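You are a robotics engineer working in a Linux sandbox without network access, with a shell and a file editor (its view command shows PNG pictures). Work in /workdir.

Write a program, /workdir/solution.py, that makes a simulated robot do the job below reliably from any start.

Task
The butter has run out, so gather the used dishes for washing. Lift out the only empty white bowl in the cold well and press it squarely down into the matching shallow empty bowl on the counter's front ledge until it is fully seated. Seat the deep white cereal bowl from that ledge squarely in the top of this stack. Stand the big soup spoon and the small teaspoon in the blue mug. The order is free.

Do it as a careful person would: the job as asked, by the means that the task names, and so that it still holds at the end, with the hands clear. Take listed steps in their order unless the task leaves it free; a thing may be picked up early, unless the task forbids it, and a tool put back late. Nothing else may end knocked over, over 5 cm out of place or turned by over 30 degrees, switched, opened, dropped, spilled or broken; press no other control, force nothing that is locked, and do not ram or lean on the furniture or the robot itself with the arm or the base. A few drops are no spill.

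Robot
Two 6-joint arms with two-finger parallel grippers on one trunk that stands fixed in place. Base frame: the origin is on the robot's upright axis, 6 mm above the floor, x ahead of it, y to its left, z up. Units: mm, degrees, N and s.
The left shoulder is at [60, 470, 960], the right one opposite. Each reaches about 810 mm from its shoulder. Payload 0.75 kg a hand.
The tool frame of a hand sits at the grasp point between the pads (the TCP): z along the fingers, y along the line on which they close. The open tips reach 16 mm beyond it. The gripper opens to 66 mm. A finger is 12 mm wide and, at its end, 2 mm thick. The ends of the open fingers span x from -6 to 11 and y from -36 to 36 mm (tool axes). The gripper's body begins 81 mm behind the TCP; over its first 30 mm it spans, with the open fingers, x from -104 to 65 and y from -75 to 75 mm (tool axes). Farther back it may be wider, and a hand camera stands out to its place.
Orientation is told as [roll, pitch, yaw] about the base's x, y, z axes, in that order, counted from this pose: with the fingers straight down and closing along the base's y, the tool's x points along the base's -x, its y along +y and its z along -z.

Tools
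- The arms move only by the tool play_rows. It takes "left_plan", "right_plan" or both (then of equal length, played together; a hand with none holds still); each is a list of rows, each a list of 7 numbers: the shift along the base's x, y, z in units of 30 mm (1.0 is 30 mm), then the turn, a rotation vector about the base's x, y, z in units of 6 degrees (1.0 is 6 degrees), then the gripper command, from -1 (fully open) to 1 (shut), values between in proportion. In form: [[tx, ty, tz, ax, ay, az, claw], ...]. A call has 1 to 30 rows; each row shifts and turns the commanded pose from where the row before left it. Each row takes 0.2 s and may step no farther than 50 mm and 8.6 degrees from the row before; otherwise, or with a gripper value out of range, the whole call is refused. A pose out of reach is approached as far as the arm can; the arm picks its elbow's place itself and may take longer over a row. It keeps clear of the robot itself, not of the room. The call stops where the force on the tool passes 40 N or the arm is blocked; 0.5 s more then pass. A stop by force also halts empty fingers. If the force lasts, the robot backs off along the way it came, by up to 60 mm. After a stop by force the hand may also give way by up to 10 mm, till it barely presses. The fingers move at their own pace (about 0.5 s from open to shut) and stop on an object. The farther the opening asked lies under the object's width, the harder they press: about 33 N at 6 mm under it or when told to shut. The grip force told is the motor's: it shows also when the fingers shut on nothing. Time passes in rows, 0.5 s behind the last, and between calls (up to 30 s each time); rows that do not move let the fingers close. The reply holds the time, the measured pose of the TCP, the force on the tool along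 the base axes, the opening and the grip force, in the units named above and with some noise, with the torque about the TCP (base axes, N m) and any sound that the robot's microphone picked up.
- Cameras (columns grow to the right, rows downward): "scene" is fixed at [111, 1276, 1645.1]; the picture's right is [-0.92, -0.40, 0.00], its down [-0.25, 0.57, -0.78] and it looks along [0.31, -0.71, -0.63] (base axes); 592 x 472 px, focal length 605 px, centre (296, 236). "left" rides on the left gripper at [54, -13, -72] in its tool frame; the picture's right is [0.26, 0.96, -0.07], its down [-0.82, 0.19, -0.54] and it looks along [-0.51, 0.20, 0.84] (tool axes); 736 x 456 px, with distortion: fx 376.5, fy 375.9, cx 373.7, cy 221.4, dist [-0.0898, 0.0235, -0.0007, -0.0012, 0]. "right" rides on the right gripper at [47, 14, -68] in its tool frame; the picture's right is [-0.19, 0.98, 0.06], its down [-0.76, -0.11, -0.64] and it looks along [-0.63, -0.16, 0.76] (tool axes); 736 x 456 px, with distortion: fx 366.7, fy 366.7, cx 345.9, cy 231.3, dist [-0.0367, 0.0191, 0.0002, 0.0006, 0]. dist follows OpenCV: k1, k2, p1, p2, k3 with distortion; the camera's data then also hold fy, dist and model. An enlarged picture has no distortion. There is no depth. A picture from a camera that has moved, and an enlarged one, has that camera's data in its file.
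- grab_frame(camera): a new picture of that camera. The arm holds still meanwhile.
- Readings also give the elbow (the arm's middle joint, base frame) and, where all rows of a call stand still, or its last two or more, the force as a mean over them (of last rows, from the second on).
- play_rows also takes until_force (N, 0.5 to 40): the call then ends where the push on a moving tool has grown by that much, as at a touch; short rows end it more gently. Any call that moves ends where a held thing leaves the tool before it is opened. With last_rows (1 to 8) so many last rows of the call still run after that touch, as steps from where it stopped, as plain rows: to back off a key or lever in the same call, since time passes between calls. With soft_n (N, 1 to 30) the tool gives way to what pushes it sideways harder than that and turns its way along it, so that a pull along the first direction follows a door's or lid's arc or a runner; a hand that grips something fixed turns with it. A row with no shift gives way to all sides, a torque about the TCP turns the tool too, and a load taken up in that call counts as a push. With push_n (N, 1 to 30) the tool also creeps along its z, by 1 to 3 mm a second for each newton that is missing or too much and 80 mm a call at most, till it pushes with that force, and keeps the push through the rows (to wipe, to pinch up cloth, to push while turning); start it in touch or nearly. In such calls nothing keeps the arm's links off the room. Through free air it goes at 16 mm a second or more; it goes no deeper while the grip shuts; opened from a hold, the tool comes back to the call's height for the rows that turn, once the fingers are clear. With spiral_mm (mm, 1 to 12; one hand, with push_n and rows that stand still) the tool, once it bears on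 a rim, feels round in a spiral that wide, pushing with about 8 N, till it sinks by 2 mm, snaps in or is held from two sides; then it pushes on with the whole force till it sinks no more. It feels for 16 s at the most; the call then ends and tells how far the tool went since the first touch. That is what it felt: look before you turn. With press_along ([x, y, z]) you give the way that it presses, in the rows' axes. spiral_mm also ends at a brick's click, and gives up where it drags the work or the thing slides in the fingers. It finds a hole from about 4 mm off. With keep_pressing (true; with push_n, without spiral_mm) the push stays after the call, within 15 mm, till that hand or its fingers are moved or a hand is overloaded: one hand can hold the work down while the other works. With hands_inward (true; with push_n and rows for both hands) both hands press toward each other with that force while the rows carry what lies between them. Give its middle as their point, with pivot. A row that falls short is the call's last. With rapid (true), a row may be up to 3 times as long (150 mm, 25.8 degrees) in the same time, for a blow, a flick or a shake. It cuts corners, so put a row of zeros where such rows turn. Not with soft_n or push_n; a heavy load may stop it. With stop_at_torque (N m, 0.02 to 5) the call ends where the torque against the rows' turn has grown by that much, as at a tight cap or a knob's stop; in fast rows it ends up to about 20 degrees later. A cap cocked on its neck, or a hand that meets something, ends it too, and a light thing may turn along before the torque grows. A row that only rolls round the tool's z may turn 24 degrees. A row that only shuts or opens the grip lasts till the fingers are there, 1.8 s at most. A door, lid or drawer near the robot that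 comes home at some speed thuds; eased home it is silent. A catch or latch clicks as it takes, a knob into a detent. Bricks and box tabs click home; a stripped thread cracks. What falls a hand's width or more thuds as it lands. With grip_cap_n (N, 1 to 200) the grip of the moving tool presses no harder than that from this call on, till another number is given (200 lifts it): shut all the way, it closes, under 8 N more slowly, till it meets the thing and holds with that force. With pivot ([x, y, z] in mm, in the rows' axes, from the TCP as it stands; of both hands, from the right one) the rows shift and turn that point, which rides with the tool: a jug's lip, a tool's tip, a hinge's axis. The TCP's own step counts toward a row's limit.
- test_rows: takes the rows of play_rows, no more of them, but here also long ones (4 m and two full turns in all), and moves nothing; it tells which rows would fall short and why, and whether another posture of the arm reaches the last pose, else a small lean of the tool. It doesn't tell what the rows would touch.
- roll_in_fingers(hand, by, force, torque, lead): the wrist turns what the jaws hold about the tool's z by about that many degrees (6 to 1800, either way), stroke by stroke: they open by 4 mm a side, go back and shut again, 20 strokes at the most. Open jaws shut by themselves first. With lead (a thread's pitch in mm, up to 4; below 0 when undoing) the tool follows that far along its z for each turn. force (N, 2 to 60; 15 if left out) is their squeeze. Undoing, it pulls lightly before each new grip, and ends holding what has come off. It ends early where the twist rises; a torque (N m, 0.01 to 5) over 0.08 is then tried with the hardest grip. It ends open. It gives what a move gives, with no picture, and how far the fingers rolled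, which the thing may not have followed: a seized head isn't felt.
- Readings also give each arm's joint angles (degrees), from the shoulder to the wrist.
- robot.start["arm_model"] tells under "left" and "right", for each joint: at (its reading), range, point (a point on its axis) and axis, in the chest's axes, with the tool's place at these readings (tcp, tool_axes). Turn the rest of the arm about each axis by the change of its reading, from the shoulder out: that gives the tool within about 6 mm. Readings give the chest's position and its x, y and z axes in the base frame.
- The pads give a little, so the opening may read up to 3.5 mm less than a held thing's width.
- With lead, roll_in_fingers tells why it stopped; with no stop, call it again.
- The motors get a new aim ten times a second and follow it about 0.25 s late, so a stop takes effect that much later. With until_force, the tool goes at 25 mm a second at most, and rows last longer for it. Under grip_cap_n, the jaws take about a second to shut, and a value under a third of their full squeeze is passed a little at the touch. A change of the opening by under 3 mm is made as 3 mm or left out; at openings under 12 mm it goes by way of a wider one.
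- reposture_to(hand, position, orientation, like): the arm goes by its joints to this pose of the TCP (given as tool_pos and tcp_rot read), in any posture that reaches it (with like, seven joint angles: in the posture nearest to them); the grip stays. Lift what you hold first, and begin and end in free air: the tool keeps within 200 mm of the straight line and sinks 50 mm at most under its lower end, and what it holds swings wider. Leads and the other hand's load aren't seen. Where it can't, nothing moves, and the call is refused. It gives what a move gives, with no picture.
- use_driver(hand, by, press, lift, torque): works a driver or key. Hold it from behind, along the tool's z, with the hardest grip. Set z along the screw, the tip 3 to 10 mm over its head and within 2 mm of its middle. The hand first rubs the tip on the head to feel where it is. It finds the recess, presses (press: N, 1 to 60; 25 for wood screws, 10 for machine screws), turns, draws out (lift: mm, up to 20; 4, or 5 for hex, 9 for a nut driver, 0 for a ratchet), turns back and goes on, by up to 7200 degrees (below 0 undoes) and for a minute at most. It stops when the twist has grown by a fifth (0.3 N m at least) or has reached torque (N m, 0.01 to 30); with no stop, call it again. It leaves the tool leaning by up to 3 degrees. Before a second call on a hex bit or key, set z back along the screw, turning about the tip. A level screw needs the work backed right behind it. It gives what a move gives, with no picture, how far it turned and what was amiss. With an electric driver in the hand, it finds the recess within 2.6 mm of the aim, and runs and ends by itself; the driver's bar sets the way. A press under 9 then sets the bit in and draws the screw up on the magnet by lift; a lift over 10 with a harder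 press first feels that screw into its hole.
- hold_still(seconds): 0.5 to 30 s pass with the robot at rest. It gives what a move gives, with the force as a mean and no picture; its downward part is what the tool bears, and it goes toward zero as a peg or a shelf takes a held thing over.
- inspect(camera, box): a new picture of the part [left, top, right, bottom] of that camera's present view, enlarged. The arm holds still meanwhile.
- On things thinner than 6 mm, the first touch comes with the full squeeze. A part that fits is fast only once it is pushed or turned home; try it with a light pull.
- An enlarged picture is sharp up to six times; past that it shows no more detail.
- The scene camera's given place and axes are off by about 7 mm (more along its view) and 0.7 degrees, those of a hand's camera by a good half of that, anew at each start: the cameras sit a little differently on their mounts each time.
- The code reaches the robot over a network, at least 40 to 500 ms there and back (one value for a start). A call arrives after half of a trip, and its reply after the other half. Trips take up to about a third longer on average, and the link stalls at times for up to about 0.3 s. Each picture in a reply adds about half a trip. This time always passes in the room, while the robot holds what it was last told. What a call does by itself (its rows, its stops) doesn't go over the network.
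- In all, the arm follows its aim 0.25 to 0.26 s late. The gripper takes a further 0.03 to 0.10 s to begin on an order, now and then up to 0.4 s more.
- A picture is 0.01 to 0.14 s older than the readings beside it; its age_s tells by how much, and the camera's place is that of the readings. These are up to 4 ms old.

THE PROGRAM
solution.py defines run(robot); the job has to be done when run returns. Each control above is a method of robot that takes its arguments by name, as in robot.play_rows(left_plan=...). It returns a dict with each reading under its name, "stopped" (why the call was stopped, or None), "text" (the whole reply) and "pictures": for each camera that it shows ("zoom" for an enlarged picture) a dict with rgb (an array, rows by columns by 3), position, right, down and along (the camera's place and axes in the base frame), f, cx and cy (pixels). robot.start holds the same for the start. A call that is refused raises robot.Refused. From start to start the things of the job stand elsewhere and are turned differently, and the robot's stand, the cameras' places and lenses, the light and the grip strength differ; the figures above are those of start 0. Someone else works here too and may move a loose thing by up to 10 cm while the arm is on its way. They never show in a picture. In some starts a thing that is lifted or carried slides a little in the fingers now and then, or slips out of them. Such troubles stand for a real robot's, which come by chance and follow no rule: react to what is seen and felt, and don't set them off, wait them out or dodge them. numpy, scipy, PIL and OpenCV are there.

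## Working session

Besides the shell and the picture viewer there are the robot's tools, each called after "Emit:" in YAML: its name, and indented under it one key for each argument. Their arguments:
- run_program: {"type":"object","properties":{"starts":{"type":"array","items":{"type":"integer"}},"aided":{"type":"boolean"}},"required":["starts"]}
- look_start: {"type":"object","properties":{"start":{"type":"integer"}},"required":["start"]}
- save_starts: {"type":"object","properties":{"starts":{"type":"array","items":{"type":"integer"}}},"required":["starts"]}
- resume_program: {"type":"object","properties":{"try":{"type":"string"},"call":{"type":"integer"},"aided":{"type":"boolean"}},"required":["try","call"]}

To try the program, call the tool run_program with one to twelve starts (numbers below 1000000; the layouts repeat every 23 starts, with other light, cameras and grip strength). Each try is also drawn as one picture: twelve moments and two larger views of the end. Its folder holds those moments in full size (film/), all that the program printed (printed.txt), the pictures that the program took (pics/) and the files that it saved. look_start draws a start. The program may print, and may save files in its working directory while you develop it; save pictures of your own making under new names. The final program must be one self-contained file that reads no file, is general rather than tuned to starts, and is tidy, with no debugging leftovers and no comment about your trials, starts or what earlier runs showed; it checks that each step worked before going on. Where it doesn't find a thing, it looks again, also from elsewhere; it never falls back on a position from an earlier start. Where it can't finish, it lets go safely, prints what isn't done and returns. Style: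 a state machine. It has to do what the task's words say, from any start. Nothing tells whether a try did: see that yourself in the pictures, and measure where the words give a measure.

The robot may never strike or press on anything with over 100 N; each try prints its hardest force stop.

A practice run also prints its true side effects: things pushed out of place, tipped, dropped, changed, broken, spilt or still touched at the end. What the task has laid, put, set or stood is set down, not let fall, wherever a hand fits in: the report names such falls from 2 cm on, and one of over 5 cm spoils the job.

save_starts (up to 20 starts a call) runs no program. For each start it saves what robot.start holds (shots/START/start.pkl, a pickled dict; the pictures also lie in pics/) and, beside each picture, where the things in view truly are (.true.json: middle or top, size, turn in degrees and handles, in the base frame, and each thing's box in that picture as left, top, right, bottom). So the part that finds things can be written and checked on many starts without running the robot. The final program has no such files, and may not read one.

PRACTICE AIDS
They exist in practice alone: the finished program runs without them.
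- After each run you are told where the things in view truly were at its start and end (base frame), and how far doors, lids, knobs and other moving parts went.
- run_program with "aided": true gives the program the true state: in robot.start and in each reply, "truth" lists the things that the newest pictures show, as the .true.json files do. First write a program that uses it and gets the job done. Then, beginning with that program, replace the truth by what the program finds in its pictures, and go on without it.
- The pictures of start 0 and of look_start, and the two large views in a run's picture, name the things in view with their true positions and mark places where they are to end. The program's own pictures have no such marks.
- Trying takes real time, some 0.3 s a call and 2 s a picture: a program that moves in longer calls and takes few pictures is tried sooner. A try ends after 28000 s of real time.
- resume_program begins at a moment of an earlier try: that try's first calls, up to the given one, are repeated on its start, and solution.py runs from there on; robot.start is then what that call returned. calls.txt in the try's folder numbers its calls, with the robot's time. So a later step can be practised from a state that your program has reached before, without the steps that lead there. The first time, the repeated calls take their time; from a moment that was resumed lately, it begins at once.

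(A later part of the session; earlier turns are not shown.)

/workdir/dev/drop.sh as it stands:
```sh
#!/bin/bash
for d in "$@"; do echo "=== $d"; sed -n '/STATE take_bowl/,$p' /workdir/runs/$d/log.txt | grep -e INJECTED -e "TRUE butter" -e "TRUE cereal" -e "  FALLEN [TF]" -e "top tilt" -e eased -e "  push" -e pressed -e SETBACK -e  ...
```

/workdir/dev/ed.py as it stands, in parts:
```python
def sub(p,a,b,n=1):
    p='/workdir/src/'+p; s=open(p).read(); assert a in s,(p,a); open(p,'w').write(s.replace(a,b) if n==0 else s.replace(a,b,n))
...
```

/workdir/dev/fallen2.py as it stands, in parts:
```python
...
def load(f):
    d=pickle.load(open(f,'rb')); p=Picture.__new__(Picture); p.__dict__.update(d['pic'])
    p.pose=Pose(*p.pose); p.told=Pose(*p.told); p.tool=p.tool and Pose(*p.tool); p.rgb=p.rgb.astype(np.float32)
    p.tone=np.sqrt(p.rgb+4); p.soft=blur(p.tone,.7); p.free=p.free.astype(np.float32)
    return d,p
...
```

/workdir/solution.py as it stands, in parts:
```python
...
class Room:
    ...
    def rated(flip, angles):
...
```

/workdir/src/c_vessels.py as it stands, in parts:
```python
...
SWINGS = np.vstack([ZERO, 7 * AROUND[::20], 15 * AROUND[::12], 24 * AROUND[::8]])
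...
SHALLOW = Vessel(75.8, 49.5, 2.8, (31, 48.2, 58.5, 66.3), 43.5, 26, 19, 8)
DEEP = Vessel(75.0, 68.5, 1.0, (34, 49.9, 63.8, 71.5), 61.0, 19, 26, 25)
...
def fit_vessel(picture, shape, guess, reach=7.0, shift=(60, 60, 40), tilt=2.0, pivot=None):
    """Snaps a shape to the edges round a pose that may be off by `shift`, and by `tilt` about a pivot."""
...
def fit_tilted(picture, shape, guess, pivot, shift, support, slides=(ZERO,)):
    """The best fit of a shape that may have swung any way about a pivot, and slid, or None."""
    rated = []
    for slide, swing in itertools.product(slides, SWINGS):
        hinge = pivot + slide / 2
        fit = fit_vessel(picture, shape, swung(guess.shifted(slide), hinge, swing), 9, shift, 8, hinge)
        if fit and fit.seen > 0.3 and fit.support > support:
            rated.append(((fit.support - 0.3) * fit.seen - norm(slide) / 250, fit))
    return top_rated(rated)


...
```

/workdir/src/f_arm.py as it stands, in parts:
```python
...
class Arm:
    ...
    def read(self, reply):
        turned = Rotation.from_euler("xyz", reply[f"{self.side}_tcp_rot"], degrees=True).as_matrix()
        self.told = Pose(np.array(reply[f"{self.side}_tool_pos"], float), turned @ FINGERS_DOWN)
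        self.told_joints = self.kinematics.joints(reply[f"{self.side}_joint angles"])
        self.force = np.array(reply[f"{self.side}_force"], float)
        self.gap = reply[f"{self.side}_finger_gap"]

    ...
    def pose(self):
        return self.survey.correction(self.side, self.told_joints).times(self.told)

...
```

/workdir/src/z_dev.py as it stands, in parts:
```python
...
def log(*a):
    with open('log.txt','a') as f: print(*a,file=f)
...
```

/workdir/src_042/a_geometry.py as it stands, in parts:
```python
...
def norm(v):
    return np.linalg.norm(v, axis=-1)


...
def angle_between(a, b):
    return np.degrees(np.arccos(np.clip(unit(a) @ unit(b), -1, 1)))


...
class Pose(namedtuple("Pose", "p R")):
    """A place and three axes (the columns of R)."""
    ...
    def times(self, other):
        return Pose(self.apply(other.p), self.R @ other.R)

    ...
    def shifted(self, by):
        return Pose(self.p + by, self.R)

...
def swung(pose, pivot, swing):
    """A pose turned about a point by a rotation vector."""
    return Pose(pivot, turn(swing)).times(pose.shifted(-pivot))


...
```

Emit:
run_program:
  starts: [59,93,82,9,14]
  aided: true

```text
start 59: the program ran to its end; ended at 317 s after 172 calls; force stops 0; side effects: none; picture: runs/048_start59/film.png
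truly, at the start (base frame, mm): butter bowl middle [656.0, 171.0, 784.0], turned -85.0 degrees; spare bowl top [442.0, 135.0, 899.0], turned -86.0 degrees; cereal bowl middle [439.0, 309.0, 927.0], turned 28.0 degrees; butter bowl top [656.0, 171.0, 765.0], turned -85.0 degrees; soup spoon middle [348.0, -107.0, 902.0], turned 179.0 degrees; mug top [520.0, -82.0, 900.0], turned 180.0 degrees; teaspoon middle [527.0, -257.0, 900.0], turned 94.0 degrees; side plate middle [394.0, 840.0, 934.0], turned -94.0 degrees; side plate middle [394.0, 840.0, 928.0], turned -99.0 degrees; side plate middle [394.0, 840.0, 922.0], turned -87.0 degrees; side plate middle [394.0, 840.0, 915.0], turned -87.0 degrees; side plate middle [394.0, 840.0, 909.0], turned -93.0 degrees; side plate middle [394.0, 840.0, 903.0], turned -107.0 degrees; mug middle [502.0, -82.0, 941.0], turned 180.0 degrees; spare bowl middle [442.0, 135.0, 918.0], turned -86.0 degrees; fridge thermostat middle [268.0, -167.0, 783.0], turned to -25.0 degrees (shut -75.0, open 75.0)
truly, at the end (base frame, mm): butter bowl middle [444.0, 123.0, 926.0], turned -53.0 degrees; spare bowl top [444.0, 123.0, 899.0], turned -93.0 degrees; cereal bowl middle [444.0, 123.0, 942.0], turned -23.0 degrees; butter bowl top [444.0, 123.0, 908.0], turned -53.0 degrees; soup spoon middle [348.0, -107.0, 902.0], turned 179.0 degrees; mug top [520.0, -82.0, 900.0], turned 180.0 degrees; teaspoon middle [527.0, -257.0, 900.0], turned 94.0 degrees; kitchen scale tare button middle [527.0, -507.0, 912.0], slid to -0.0 (shut 0.0, open 2.0); kitchen scale middle [629.0, -507.0, 902.0], turned -122.0 degrees; side plate middle [394.0, 840.0, 934.0], turned -94.0 degrees; side plate middle [394.0, 840.0, 928.0], turned -99.0 degrees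; side plate middle [394.0, 840.0, 922.0], turned -87.0 degrees
truly, parts that move: fridge thermostat turns from -75 (shut) to 75 (open) degrees: -25 at the start, -25 to -25 on the way, -25 at the end; kitchen scale tare button slides from 0 (shut) to 2 (open) mm: -0 at the start, -0 to -0 on the way, -0 at the end; plate cupboard drawer slides from 0 (shut) to 475 (open) mm: 0 at the start, 0 to 0 on the way, 0 at the end
Setback: the left hand has lost its hold
Setback: the left hand has lost its hold
All done.

start 93: the program ran to its end; ended at 391 s after 213 calls; force stops 0; side effects: none; picture: runs/048_start93/film.png
truly, at the start (base frame, mm): butter bowl middle [605.0, -306.0, 783.0], turned -96.0 degrees; spare bowl top [375.0, -329.0, 899.0], turned -101.0 degrees; cereal bowl middle [416.0, -141.0, 927.0], turned -106.0 degrees; butter bowl top [605.0, -306.0, 765.0], turned -96.0 degrees; soup spoon middle [343.0, -773.0, 902.0], turned -156.0 degrees; mug top [394.0, -615.0, 900.0], turned 66.0 degrees; teaspoon middle [287.0, -593.0, 900.0], turned -133.0 degrees; side plate middle [429.0, 376.0, 933.0], turned -100.0 degrees; side plate middle [429.0, 376.0, 927.0], turned -105.0 degrees; side plate middle [429.0, 376.0, 915.0], turned -93.0 degrees; spare bowl middle [375.0, -329.0, 917.0], turned -101.0 degrees; side plate middle [429.0, 377.0, 909.0], turned -99.0 degrees; side plate middle [429.0, 376.0, 903.0], turned -113.0 degrees; mug middle [402.0, -599.0, 940.0], turned 66.0 degrees; side plate middle [687.0, 464.0, 903.0], turned -95.0 degrees; plate cupboard drawer middle [516.0, 419.0, 772.0], slid to 0.0 (shut 0.0, open 475.0)
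truly, at the end (base frame, mm): butter bowl middle [377.0, -332.0, 928.0], turned -69.0 degrees; spare bowl top [376.0, -331.0, 899.0], turned -102.0 degrees; cereal bowl middle [376.0, -331.0, 944.0], turned -150.0 degrees; butter bowl top [377.0, -332.0, 909.0], turned -69.0 degrees; soup spoon middle [343.0, -773.0, 902.0], turned -156.0 degrees; mug top [394.0, -615.0, 900.0], turned 66.0 degrees; teaspoon middle [287.0, -593.0, 900.0], turned -133.0 degrees; side plate middle [429.0, 376.0, 933.0], turned -100.0 degrees; mug middle [402.0, -599.0, 940.0], turned 66.0 degrees; side plate middle [429.0, 376.0, 927.0], turned -105.0 degrees; spare bowl middle [376.0, -331.0, 917.0], turned -102.0 degrees; side plate middle [429.0, 376.0, 915.0], turned -93.0 degrees; side plate middle [429.0, 377.0, 909.0], turned -99.0 degrees; side plate middle [429.0, 376.0, 903.0], turned -113.0 degrees; foil lid middle [550.0, -498.0, 820.0], its own corners [[521.0, -500.0, 822.0], [556.0, -527.0, 828.0], [578.0, -496.0, 818.0], [543.0, -471.0, 812.0]], 100% lying open; foil lid middle [573.0, -457.0, 824.0], its own corners [[549.0, -456.0, 808.0], [562.0, -474.0, 848.0], [597.0, -459.0, 839.0], [583.0, -442.0, 801.0]], 63% lying open
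truly, parts that move: plate cupboard drawer slides from 0 (shut) to 475 (open) mm: 0 at the start, 0 to 0 on the way, 0 at the end; cold well thermostat turns from -75 (shut) to 75 (open) degrees: -25 at the start, -25 to -25 on the way, -25 at the end
Setback: the right hand has lost its hold
Setback: the butter bowl is not seen where it was
Setback: the right hand has lost its hold
Setback: the right hand has lost its hold
All done.

start 82: the program ran to its end; ended at 470 s after 259 calls; force stops 2, the hardest at 40 N; side effects: none; picture: runs/048_start82/film.png
truly, at the start (base frame, mm): butter bowl middle [656.0, 171.0, 784.0], turned -85.0 degrees; spare bowl top [442.0, 135.0, 899.0], turned -86.0 degrees; cereal bowl middle [439.0, 309.0, 927.0], turned 28.0 degrees; butter bowl top [656.0, 171.0, 765.0], turned -85.0 degrees; soup spoon middle [348.0, -107.0, 902.0], turned 179.0 degrees; teaspoon middle [527.0, -257.0, 900.0], turned 94.0 degrees; spare bowl middle [442.0, 135.0, 918.0], turned -86.0 degrees; mug middle [502.0, -82.0, 941.0], turned 180.0 degrees; fridge switch middle [274.0, -82.0, 786.0], turned to 10.0 degrees (shut -10.0, open 10.0); fridge thermostat middle [268.0, -167.0, 783.0], turned to -25.0 degrees (shut -75.0, open 75.0); cold well thermostat middle [262.0, 353.0, 783.0], turned to -25.0 degrees (shut -75.0, open 75.0); cooling switch middle [268.0, 438.0, 786.0], turned to 10.0 degrees (shut -10.0, open 10.0)
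truly, at the end (base frame, mm): butter bowl middle [442.0, 131.0, 926.0], turned -53.0 degrees; spare bowl top [442.0, 131.0, 899.0], turned -93.0 degrees; cereal bowl middle [442.0, 131.0, 942.0], turned -46.0 degrees; butter bowl top [442.0, 131.0, 908.0], turned -53.0 degrees; soup spoon middle [348.0, -107.0, 902.0], turned 179.0 degrees; mug top [520.0, -82.0, 900.0], turned 180.0 degrees; teaspoon middle [527.0, -257.0, 900.0], turned 94.0 degrees; kitchen scale tare button middle [527.0, -507.0, 912.0], slid to -0.0 (shut 0.0, open 2.0); kitchen scale middle [629.0, -507.0, 902.0], turned -122.0 degrees; spare bowl middle [442.0, 131.0, 918.0], turned -93.0 degrees; side plate middle [394.0, 840.0, 934.0], turned -94.0 degrees; side plate middle [394.0, 840.0, 928.0], turned -99.0 degrees
truly, parts that move: fridge switch turns from -10 (shut) to 10 (open) degrees: 10 at the start, 10 to 10 on the way, 10 at the end; fridge thermostat turns from -75 (shut) to 75 (open) degrees: -25 at the start, -25 to -25 on the way, -25 at the end; cold well thermostat turns from -75 (shut) to 75 (open) degrees: -25 at the start, -25 to -25 on the way, -25 at the end; cooling switch turns from -10 (shut) to 10 (open) degrees: 10 at the start, 10 to 10 on the way, 10 at the end; kitchen scale tare button slides from 0 (shut) to 2 (open) mm: -0 at the start, -0 to -0 on the way, -0 at the end
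Setback: the left hand has lost its hold
Setback: the butter bowl is not seen where it was
Setback: the left hand has lost its hold
Setback: the left hand has lost its hold
All done.

start 9: the program ran to its end; ended at 372 s after 210 calls; force stops 4, the hardest at 40 N; side effects: none; picture: runs/048_start9/film.png
truly, at the start (base frame, mm): butter bowl middle [748.0, 486.0, 794.0], turned -95.0 degrees; spare bowl top [562.0, 470.0, 909.0], turned -86.0 degrees; cereal bowl middle [612.0, 646.0, 937.0], turned 80.0 degrees; butter bowl top [748.0, 486.0, 775.0], turned -95.0 degrees; soup spoon middle [406.0, 224.0, 912.0], turned -99.0 degrees; teaspoon middle [538.0, 80.0, 910.0], turned 165.0 degrees; mug middle [578.0, -581.0, 950.0], turned -117.0 degrees; tumbler middle [470.0, -730.0, 945.0], turned -97.0 degrees; mug middle [537.0, 307.0, 950.0], turned -26.0 degrees; fridge switch middle [341.0, 282.0, 795.0], turned to 10.0 degrees (shut -10.0, open 10.0); glass cupboard drawer middle [483.0, -349.0, 782.0], slid to 0.0 (shut 0.0, open 475.0); fridge thermostat middle [323.0, 198.0, 793.0], turned to -25.0 degrees (shut -75.0, open 75.0); spare bowl middle [562.0, 470.0, 928.0], turned -86.0 degrees
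truly, at the end (base frame, mm): butter bowl middle [550.0, 478.0, 936.0], turned 16.0 degrees; spare bowl top [550.0, 478.0, 909.0], turned -64.0 degrees; cereal bowl middle [551.0, 478.0, 952.0], turned 96.0 degrees; butter bowl top [550.0, 478.0, 917.0], turned 16.0 degrees; soup spoon middle [406.0, 224.0, 912.0], turned -99.0 degrees; teaspoon middle [538.0, 80.0, 910.0], turned 165.0 degrees; spare bowl middle [550.0, 478.0, 928.0], turned -64.0 degrees; mug middle [537.0, 307.0, 950.0], turned -26.0 degrees; mug middle [578.0, -581.0, 950.0], turned -117.0 degrees; tumbler middle [470.0, -730.0, 945.0], turned -97.0 degrees
truly, parts that move: fridge switch turns from -10 (shut) to 10 (open) degrees: 10 at the start, 10 to 10 on the way, 10 at the end; glass cupboard drawer slides from 0 (shut) to 475 (open) mm: 0 at the start, 0 to 0 on the way, 0 at the end; fridge thermostat turns from -75 (shut) to 75 (open) degrees: -25 at the start, -25 to -25 on the way, -25 at the end
Setback: the left hand has lost its hold
All done.

start 14: the program ran to its end; ended at 395 s after 229 calls; force stops 2, the hardest at 40 N; side effects: none; picture: runs/048_start14/film.png
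truly, at the start (base frame, mm): butter bowl middle [636.0, 407.0, 794.0], turned -88.0 degrees; spare bowl top [474.0, 359.0, 909.0], turned 179.0 degrees; cereal bowl middle [437.0, 520.0, 937.0], turned -83.0 degrees; butter bowl top [636.0, 407.0, 775.0], turned -88.0 degrees; soup spoon middle [347.0, 143.0, 912.0], turned -113.0 degrees; teaspoon middle [478.0, -105.0, 910.0], turned -49.0 degrees; spare bowl middle [474.0, 359.0, 928.0], turned 179.0 degrees; cold well thermostat middle [251.0, 563.0, 793.0], turned to -25.0 degrees (shut -75.0, open 75.0); mug middle [477.0, 112.0, 950.0], turned -74.0 degrees; cooling switch middle [254.0, 648.0, 795.0], turned to 10.0 degrees (shut -10.0, open 10.0); kitchen scale tare button middle [575.0, -253.0, 922.0], slid to -0.0 (shut 0.0, open 2.0); glass cupboard drawer middle [528.0, -469.0, 782.0], slid to 0.0 (shut 0.0, open 475.0)
truly, at the end (base frame, mm): butter bowl middle [475.0, 359.0, 936.0], turned -42.0 degrees; spare bowl top [475.0, 359.0, 909.0], turned 179.0 degrees; cereal bowl middle [476.0, 359.0, 952.0], turned 91.0 degrees; butter bowl top [475.0, 359.0, 917.0], turned -42.0 degrees; soup spoon middle [347.0, 143.0, 912.0], turned -113.0 degrees; teaspoon middle [478.0, -105.0, 910.0], turned -49.0 degrees; spare bowl middle [475.0, 359.0, 928.0], turned 179.0 degrees; kitchen scale tare button middle [575.0, -253.0, 922.0], slid to -0.0 (shut 0.0, open 2.0); glass cupboard drawer middle [528.0, -469.0, 782.0], slid to 0.0 (shut 0.0, open 475.0); mug middle [477.0, 112.0, 950.0], turned -74.0 degrees
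truly, parts that move: cold well thermostat turns from -75 (shut) to 75 (open) degrees: -25 at the start, -25 to -25 on the way, -25 at the end; cooling switch turns from -10 (shut) to 10 (open) degrees: 10 at the start, 10 to 10 on the way, 10 at the end; kitchen scale tare button slides from 0 (shut) to 2 (open) mm: -0 at the start, -0 to -0 on the way, -0 at the end; glass cupboard drawer slides from 0 (shut) to 475 (open) mm: 0 at the start, 0 to 0 on the way, 0 at the end
Setback: the left hand has lost its hold
Setback: the left hand has lost its hold
All done.
```

```bash
cd /workdir && dev/drop.sh 048_start{59,93,82,9,14} | sed -E "s/ top tilt [^;]*;//g; s/SETBACK Setback\('the [a-z]* hand[^;]*/LOST/g; s/STATE //g" | cut -c1-800; grep -e "TRUE spare" -e "^STATE" -e INJECTED runs/048_start9/log.txt | sed -E 's/ call.*//; s/ z \[.*//' | grep -B3 "TRUE spare"
```

```text
=== 048_start59
take_bowl; INJECTED WELL DROP;LOST; b0; FALLEN True [ 4.8 -8.7 4.7] 0.6 ;take_bowl; b2; b7; s0; push 146 9.1; b0; pressed 18 at -2.3;take_bowl; INJECTED DROP at [ -0.6 70.8 106.7]; b0; c16; s0; FALLEN True [ 7.3 -3.5 5.9] 15.4 ; pressed 18 at -0.8;take_bowl; c2; c2; c0; pressed 18 at -0.5;
=== 048_start93
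take_bowl; INJECTED WELL DROP;LOST; b0; FALLEN True [-1.9 -2. 3.9] 2.2 ;take_bowl;SETBACK Setback('the butter bowl is not seen where it was');take_bowl; b1; b1; pressed 18 at -0.7;take_bowl;LOST; c0; FALLEN True [-1.6 -2.3 4. ] 0.7 ; pressed 18 at -1.3;take_bowl; INJECTED DROP at [ 11. 68.4 112.4]; b5; c21; s0; FALLEN True [-0.9 -1.2 3.6] 20.0 ; push -101 6.2; b2; c23; pressed 18 at -1.1;take_bowl; c3; c1; pressed 18 at 0.7;
=== 048_start82
take_bowl; INJECTED WELL DROP;LOST; b0; FALLEN True [12.1 0.1 4.4] 2.4 ;take_bowl;SETBACK Setback('the butter bowl is not seen where it was');take_bowl; b1; b0; pressed 18 at -3.6;take_bowl; INJECTED DROP at [ 2.7 72.7 107.7]; b12; c31; s0; FALLEN True [11.2 -0.4 3.4] 30.8 ; push -105 12.6; b8; push -85 6.5; b4; push -78 2.8; b1; c33; pressed 18 at -3.2;take_bowl;LOST; b1; c8; FALLEN True [11.9 0.5 3.2] 7.7 ; pressed 18 at -2.7;take_bowl; c1; c0; pressed 18 at -1.7;
=== 048_start9
take_bowl; INJECTED WELL DROP; b4; b2; push -92 2.7; b0; pressed 18 at -0.3; b0;take_bowl; INJECTED DROP at [ 12. 66.5 113.4]; b0; c27; s0; FALLEN True [ 2.1 -1.9 3. ] 26.3 ; pressed 18 at -1.7;take_bowl; c1; b0; c8; s0; push 83 10.7; c3; push 141 2.4; c0; push -130 2.3; pressed 18 at -0.2;
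=== 048_start14
take_bowl; INJECTED WELL DROP;LOST; b0; FALLEN True [ 3.8 -1.8 4.6] 3.3 ;take_bowl; b6; b7; s0; push 128 9.6; b0; pressed 18 at -0.8;take_bowl; INJECTED DROP at [-13.9 57.8 110.5]; b10; c19; s0; FALLEN True [ 2.6 -1.3 4. ] 19.5 ; push -7 15.2; b5; c20; push -116 3.6; b3; push -46 2.6; b2; pressed 18 at -0.9;take_bowl; c1; b0; c0; pressed 18 at 0.3;
STATE recover cereal bowl
STATE find_bowl cereal bowl
STATE find_fallen_bowl cereal bowl
  TRUE spare bowl [565.0, 469.0, 928.0] moved [ 3. -1.  0.] yaw -82.0 tilt 0
--
STATE carry_bowl cereal bowl
STATE nest_bowl cereal bowl
STATE square_bowl cereal bowl
  TRUE spare bowl [550.0, 478.0, 928.0] moved [-15.  10.   0.] yaw -63.0 tilt 0
```

```bash
cd /workdir && tac runs/048_start9/log.txt | sed '/STATE take_bowl cereal/q' | tac | sed '/STATE square/q' | cut -c1-165; grep "GRASP" runs/048_start9/log.txt | tail -1
```

```text
STATE take_bowl cereal bowl call 116 t 229.7 cpu 29
     play 117 l 13  at [ 516.6  603.9 1123. ] err [ 0.9  1.3 -4. ] [ 0.1  0.4 -0.2] F [21.5 11.3 10.9] bend 42 gap 40.0 
     play 118 l 2  at [ 515.1  603.4 1088.7] err [-0.6  0.8  1.7] [0.1 0.1 0.3] F [18.7 10.6  7.4] bend 53 gap 40.0 
     play 119 l 2  at [ 514.4  603.3 1052.4] err [-1.3  0.7  0.4] [ 0.1  0.2 -0.2] F [17.7 10.5  5.6] bend 60 gap 40.0 
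     play 120 l 2  at [ 515.2  600.4 1021.3] err [-0.4 -2.2 -0.7] [ 0.  -0.3  0. ] F [10.   5.5  4.8] bend 67 gap 40.0 
  still scene True 0.89 0.83 [ 0.3 -0.5 -0.4]
     play 122 l 2  at [517.3 601.9 999.1] err [ 1.6 -0.7  2.1] [ 0.1 -0.4  0.1] F [2.8 1.5 5.7] bend 69 gap 40.0 
     play 123 l 1  at [515.7 603.3 983.6] err [0.  0.7 0.6] [-0.2 -0.1 -0.2] F [2.5 0.7 6.1] bend 71 gap 40.0 
     play 124 l 1  at [515.5 603.8 976.4] err [-0.1  1.2 -0.6] [ 0.  0. -0.] F [2.7 2.3 4.6] bend 72 gap 40.0 
  eased -3.6 [2.7 2.3 4.6]
     play 125 l 0  at [515.7 603.2 975.6] err   F [-1.4 -1.7  3.6] bend 72 gap 10.6 
     play 126 l 3  at [513.6 603.8 989.6] err [ -2.1   0.5 -11. ] [-0.4  1.7  0.7] F [  1.   -0.1 -12.5] bend 69 gap 10.6 
     play 127 l 4  at [ 516.1  604.3 1025.7] err [0.5 1.1 0.1] [ 0.1  0.4 -0.2] F [  0.7  -0.1 -11.2] bend 64 gap 10.6 
STATE carry_bowl cereal bowl call 127 t 248.5 cpu 29
     play 128 l 6  at [ 507.8  502.5 1092.6] err [ 1.5 -1.2  2.3] [-0.5  0.  -0.7] F [19.2  3.7  4.8] bend 65 gap 10.6 
     play 129 l 2  at [ 505.7  503.7 1061. ] err [-0.6 -0.   0.8] [ 0.  -0.2 -0.4] F [19.1  3.8  3.2] bend 73 gap 10.6 
     play 130 l 1  at [ 505.8  504.5 1045.7] err [-0.5  0.7  3.4] [ 0.2 -0.5 -0. ] F [10.8  2.1  2.6] bend 76 gap 10.6 
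  TRUE cereal bowl [567.0, 471.0, 1020.0] moved [ -15. -122.   71.] yaw 77.0 tilt 1 z [985.0, 1055.0]
  HELD pic cereal bowl err [-1.3 -2.5  1.5] in tool [ 2.8 -0.7 -1.3] tilt 0.5 1
    sight scene butter bowl 1.00 0.43 [ 1.4 -0.9 -1.2] [0.1 0.4]
  held_bowl (array([-6.7, -2.9,  5.3]), np.float64(44.5)) stack seen True
  ERR butt2 [ 1.3 -0.6  3.5] blue1 [ 2.6 -3.1  3.7] counter 906.1
  HELD end cereal bowl err [ -6.6 -19.4   7. ] in tool [20.  -6.2 -5.5] tilt 44.1 1
STATE nest_bowl cereal bowl call 131 t 253.1 cpu 30
     play 132 l 9  at [ 503.1  502.8 1021.7] err [ 1.1 -1.5 -4.7] [-0.4  0.8 -0.4] F [15.6 -3.  -2.4] bend 103 gap 10.6 
     play 133 l 1  at [ 501.3  504.3 1014.4] err [-0.8 -0.   3.1] [-0.1 -0.5 -0.1] F [4.1 0.2 2.7] bend 105 gap 10.6 
     play 134 l 1  at [ 502.1  504.5 1000.8] err [0.  0.2 1.5] [ 0.3 -0.1  0.1] F [ 0.9 -0.6  3.6] bend 106 gap 10.6 
     play 135 l 1  at [502.5 503.3 993.9] err [ 0.4 -1.1  2.5] [ 0.  -0.5 -0.2] F [ 2.9 -1.3  4.3] bend 107 gap 10.6 
     play 136 l 1  at [503.5 503.8 990.8] err [ 1.4 -0.6  5.4] [-0.3 -1.  -0.1] F [ 4.3 -1.4  9.1] bend 108 gap 10.6 
     play 137 l 1  at [503.4 504.5 988.4] err [1.3 0.1 3. ] [-0.1 -0.8  0.1] F [2.5 0.5 8.8] bend 108 gap 10.6 
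     play 138 l 1  at [503.7 505.6 985.2] err [1.6 1.3 3.8] [-0.2 -0.7  0.6] F [ 5.4 -1.2 12.3] bend 108 gap 10.7 
     play 139 l 0  at [504.  505.7 985.1] err   F [ 1.2 -0.6  0.1] bend 108 gap 20.9 
     play 140 l 9  at [ 467.1  484.6 1006. ] err [ -5.5  -0.6 -12.1] [-0.1 -0.7 -0. ] F [13.3 -1.9 -1.7] bend 112 gap 20.6 
     play 141 l 5  at [ 467.9  483.1 1054. ] err [ 0.8 -1.5 -2. ] [ 0.2  0.4 -0.4] F [ 0.6 -0.8 -8. ] bend 106 gap 20.6 
STATE square_bowl cereal bowl call 141 t 270.1 cpu 30
  GRASP left 33 clear 50 [515.7 602.6 977. ] fingers [ 0.3 -0.  -0.9] q [ 28.   20.7  83.4 -29.7  75.4 -60.4] turns [-26.1   2.4] relay None
```

```bash
cd /workdir && python - <<'E'
import glob,re,numpy as np
n=0
for f in sorted(glob.glob('runs/0[1-4]*/log.txt')):
    L=open(f).read().split('\n')
    for i,l in enumerate(L):
        m=re.search(r'held_bowl .*float64\(([\d.]+)\)',l)
        if m:
            n+=1
            e=[x for x in L[i:i+6] if 'HELD end' in x]
            t=re.search(r'tilt (\S+) (\S+)',e[0]) if e else None
            if float(m[1])>9 or (t and abs(float(t[1])-float(t[2]))>3): print(f[5:-8],m[1],t and t[0],end='; ')
print(n)
E
cat > dev/heldfit.py <<'E'
from fallen2 import *
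def cands(f):
    d,p=load(f); sh=DEEP if d['item'].startswith('cer') else SHALLOW
    tool,held=Pose(*d['tool']),Pose(*d['held']); guess=tool.times(held); out={}
    for slide,swing in itertools.product(np.outer([0,10,20],tool.R[:,2]),SWINGS):
        hinge=tool.p+slide/2
        fit=fit_vessel(p,sh,swung(guess.shifted(slide),hinge,swing),9,(4,4,3),8,hinge)
        if fit and fit.seen>.3 and fit.support>.7:
            a=angle_between(fit.pose.R[:,2],guess.R[:,2]); e=(round((fit.support-.3)*fit.seen-norm(slide)/250,3),round(fit.support,2),round(fit.seen,2),round(a),round(fit.pose.tilt))
            out[a//6]=max(out.get(a//6,e),e)
    return f,d['T'][d['item']]['tilt'],sorted([tuple(map(float,v)) for v in out.values()],reverse=True)
if __name__=='__main__':
    for f in sys.argv[1:]: print(cands(f))
    d,p=load(f); cv2.imwrite('/tmp/f3.png',p.rgb[...,::-1]*(0.6+0.4*p.free[...,None]))
E
cd dev; python heldfit.py ../runs/048_start9/k131*
```

```text
011_start5 8.2 tilt 8.2 2; 013_start0 23.4 tilt 23.4 24; 017_start42 13.0 tilt 13.0 13; 021_start65 5.1 tilt 5.7 1; 032_start91 11.1 tilt 11.1 11; 033_start88 10.3 tilt 10.2 10; 035_start96 17.8 tilt 17.8 17; 037_start96 9.6 tilt 9.5 10; 041_start99 9.4 tilt 9.3 9; 041_start99 16.4 tilt 16.4 17; 048_start9 44.5 tilt 44.1 1; 299
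('../runs/048_start9/k131_carry_bowl_s.pkl', 1, [(0.435, 0.84, 0.8, 45.0, 44.0), (0.413, 0.82, 0.79, 4.0, 4.0), (0.297, 0.77, 0.8, 40.0, 40.0)])[ WARN:0@1.684] global loadsave.cpp:1063 imwrite_ Unsupported depth image for selected encoder is fallbacked to CV_8U.
```

View /tmp/f3.png

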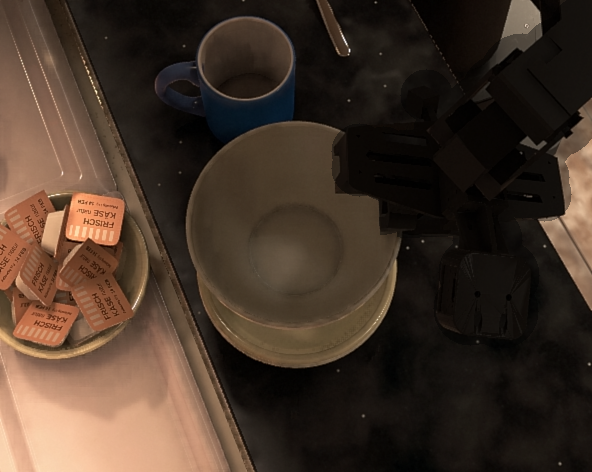

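```bash
cd /workdir/dev && ls ../runs/0[3-4]*/k*carry_bowl_s.pkl | wc -l; OMP_NUM_THREADS=1 timeout 570 python - <<'E'
from heldfit import *
fs=sorted(glob.glob('../runs/0[3-4]*/k*carry_bowl_s.pkl'))
with Pool(2) as P:
    for f,t,c in P.imap(cands,fs):
        if not c: continue
        b=max(c,key=lambda e:e[0]-e[3]/400)
        close=[e for e in c if abs(e[3]-b[3])>10 and e[0]>b[0]-.08]
        if b!=c[0] or close or abs(b[4]-t)>3: print(f[8:24],t,'old',c[0],'new',b,'close',close[:1])
E
```

```text
142
048_start9/k131_ 1 old (0.435, 0.84, 0.8, 45.0, 44.0) new (0.413, 0.82, 0.79, 4.0, 4.0) close [(0.435, 0.84, 0.8, 45.0, 44.0)]
```

```bash
cd /workdir && cp src/z_dev.py dev/z_dev_drops2.py.txt && cp /tmp/z_dev_keep.py src/z_dev.py && python - <<'E'
import sys; sys.path.insert(0,'/workdir/dev')
from ed import *
sub('c_vessels.py','''            rated.append(((fit.support - 0.3) * fit.seen - norm(slide) / 250, fit))
''','''            change = norm(slide) / 250 + angle_between(fit.pose.R[:, 2], guess.R[:, 2]) / 400
            rated.append(((fit.support - 0.3) * fit.seen - change, fit))
''')
E
python dev/lint.py; ./build.sh final; awk 'length>120' solution.py | wc -l; grep -n -i -e "pickle" -e "open(" -e "truth" solution.py; cp solution.py solution_049.py; cp -r src src_049; md5sum solution.py
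```

```text
no doc: ['run']
2162 lines
2161 solution.py
0
7ac7fcd6a278f973f74da811e94edf59  solution.py
```

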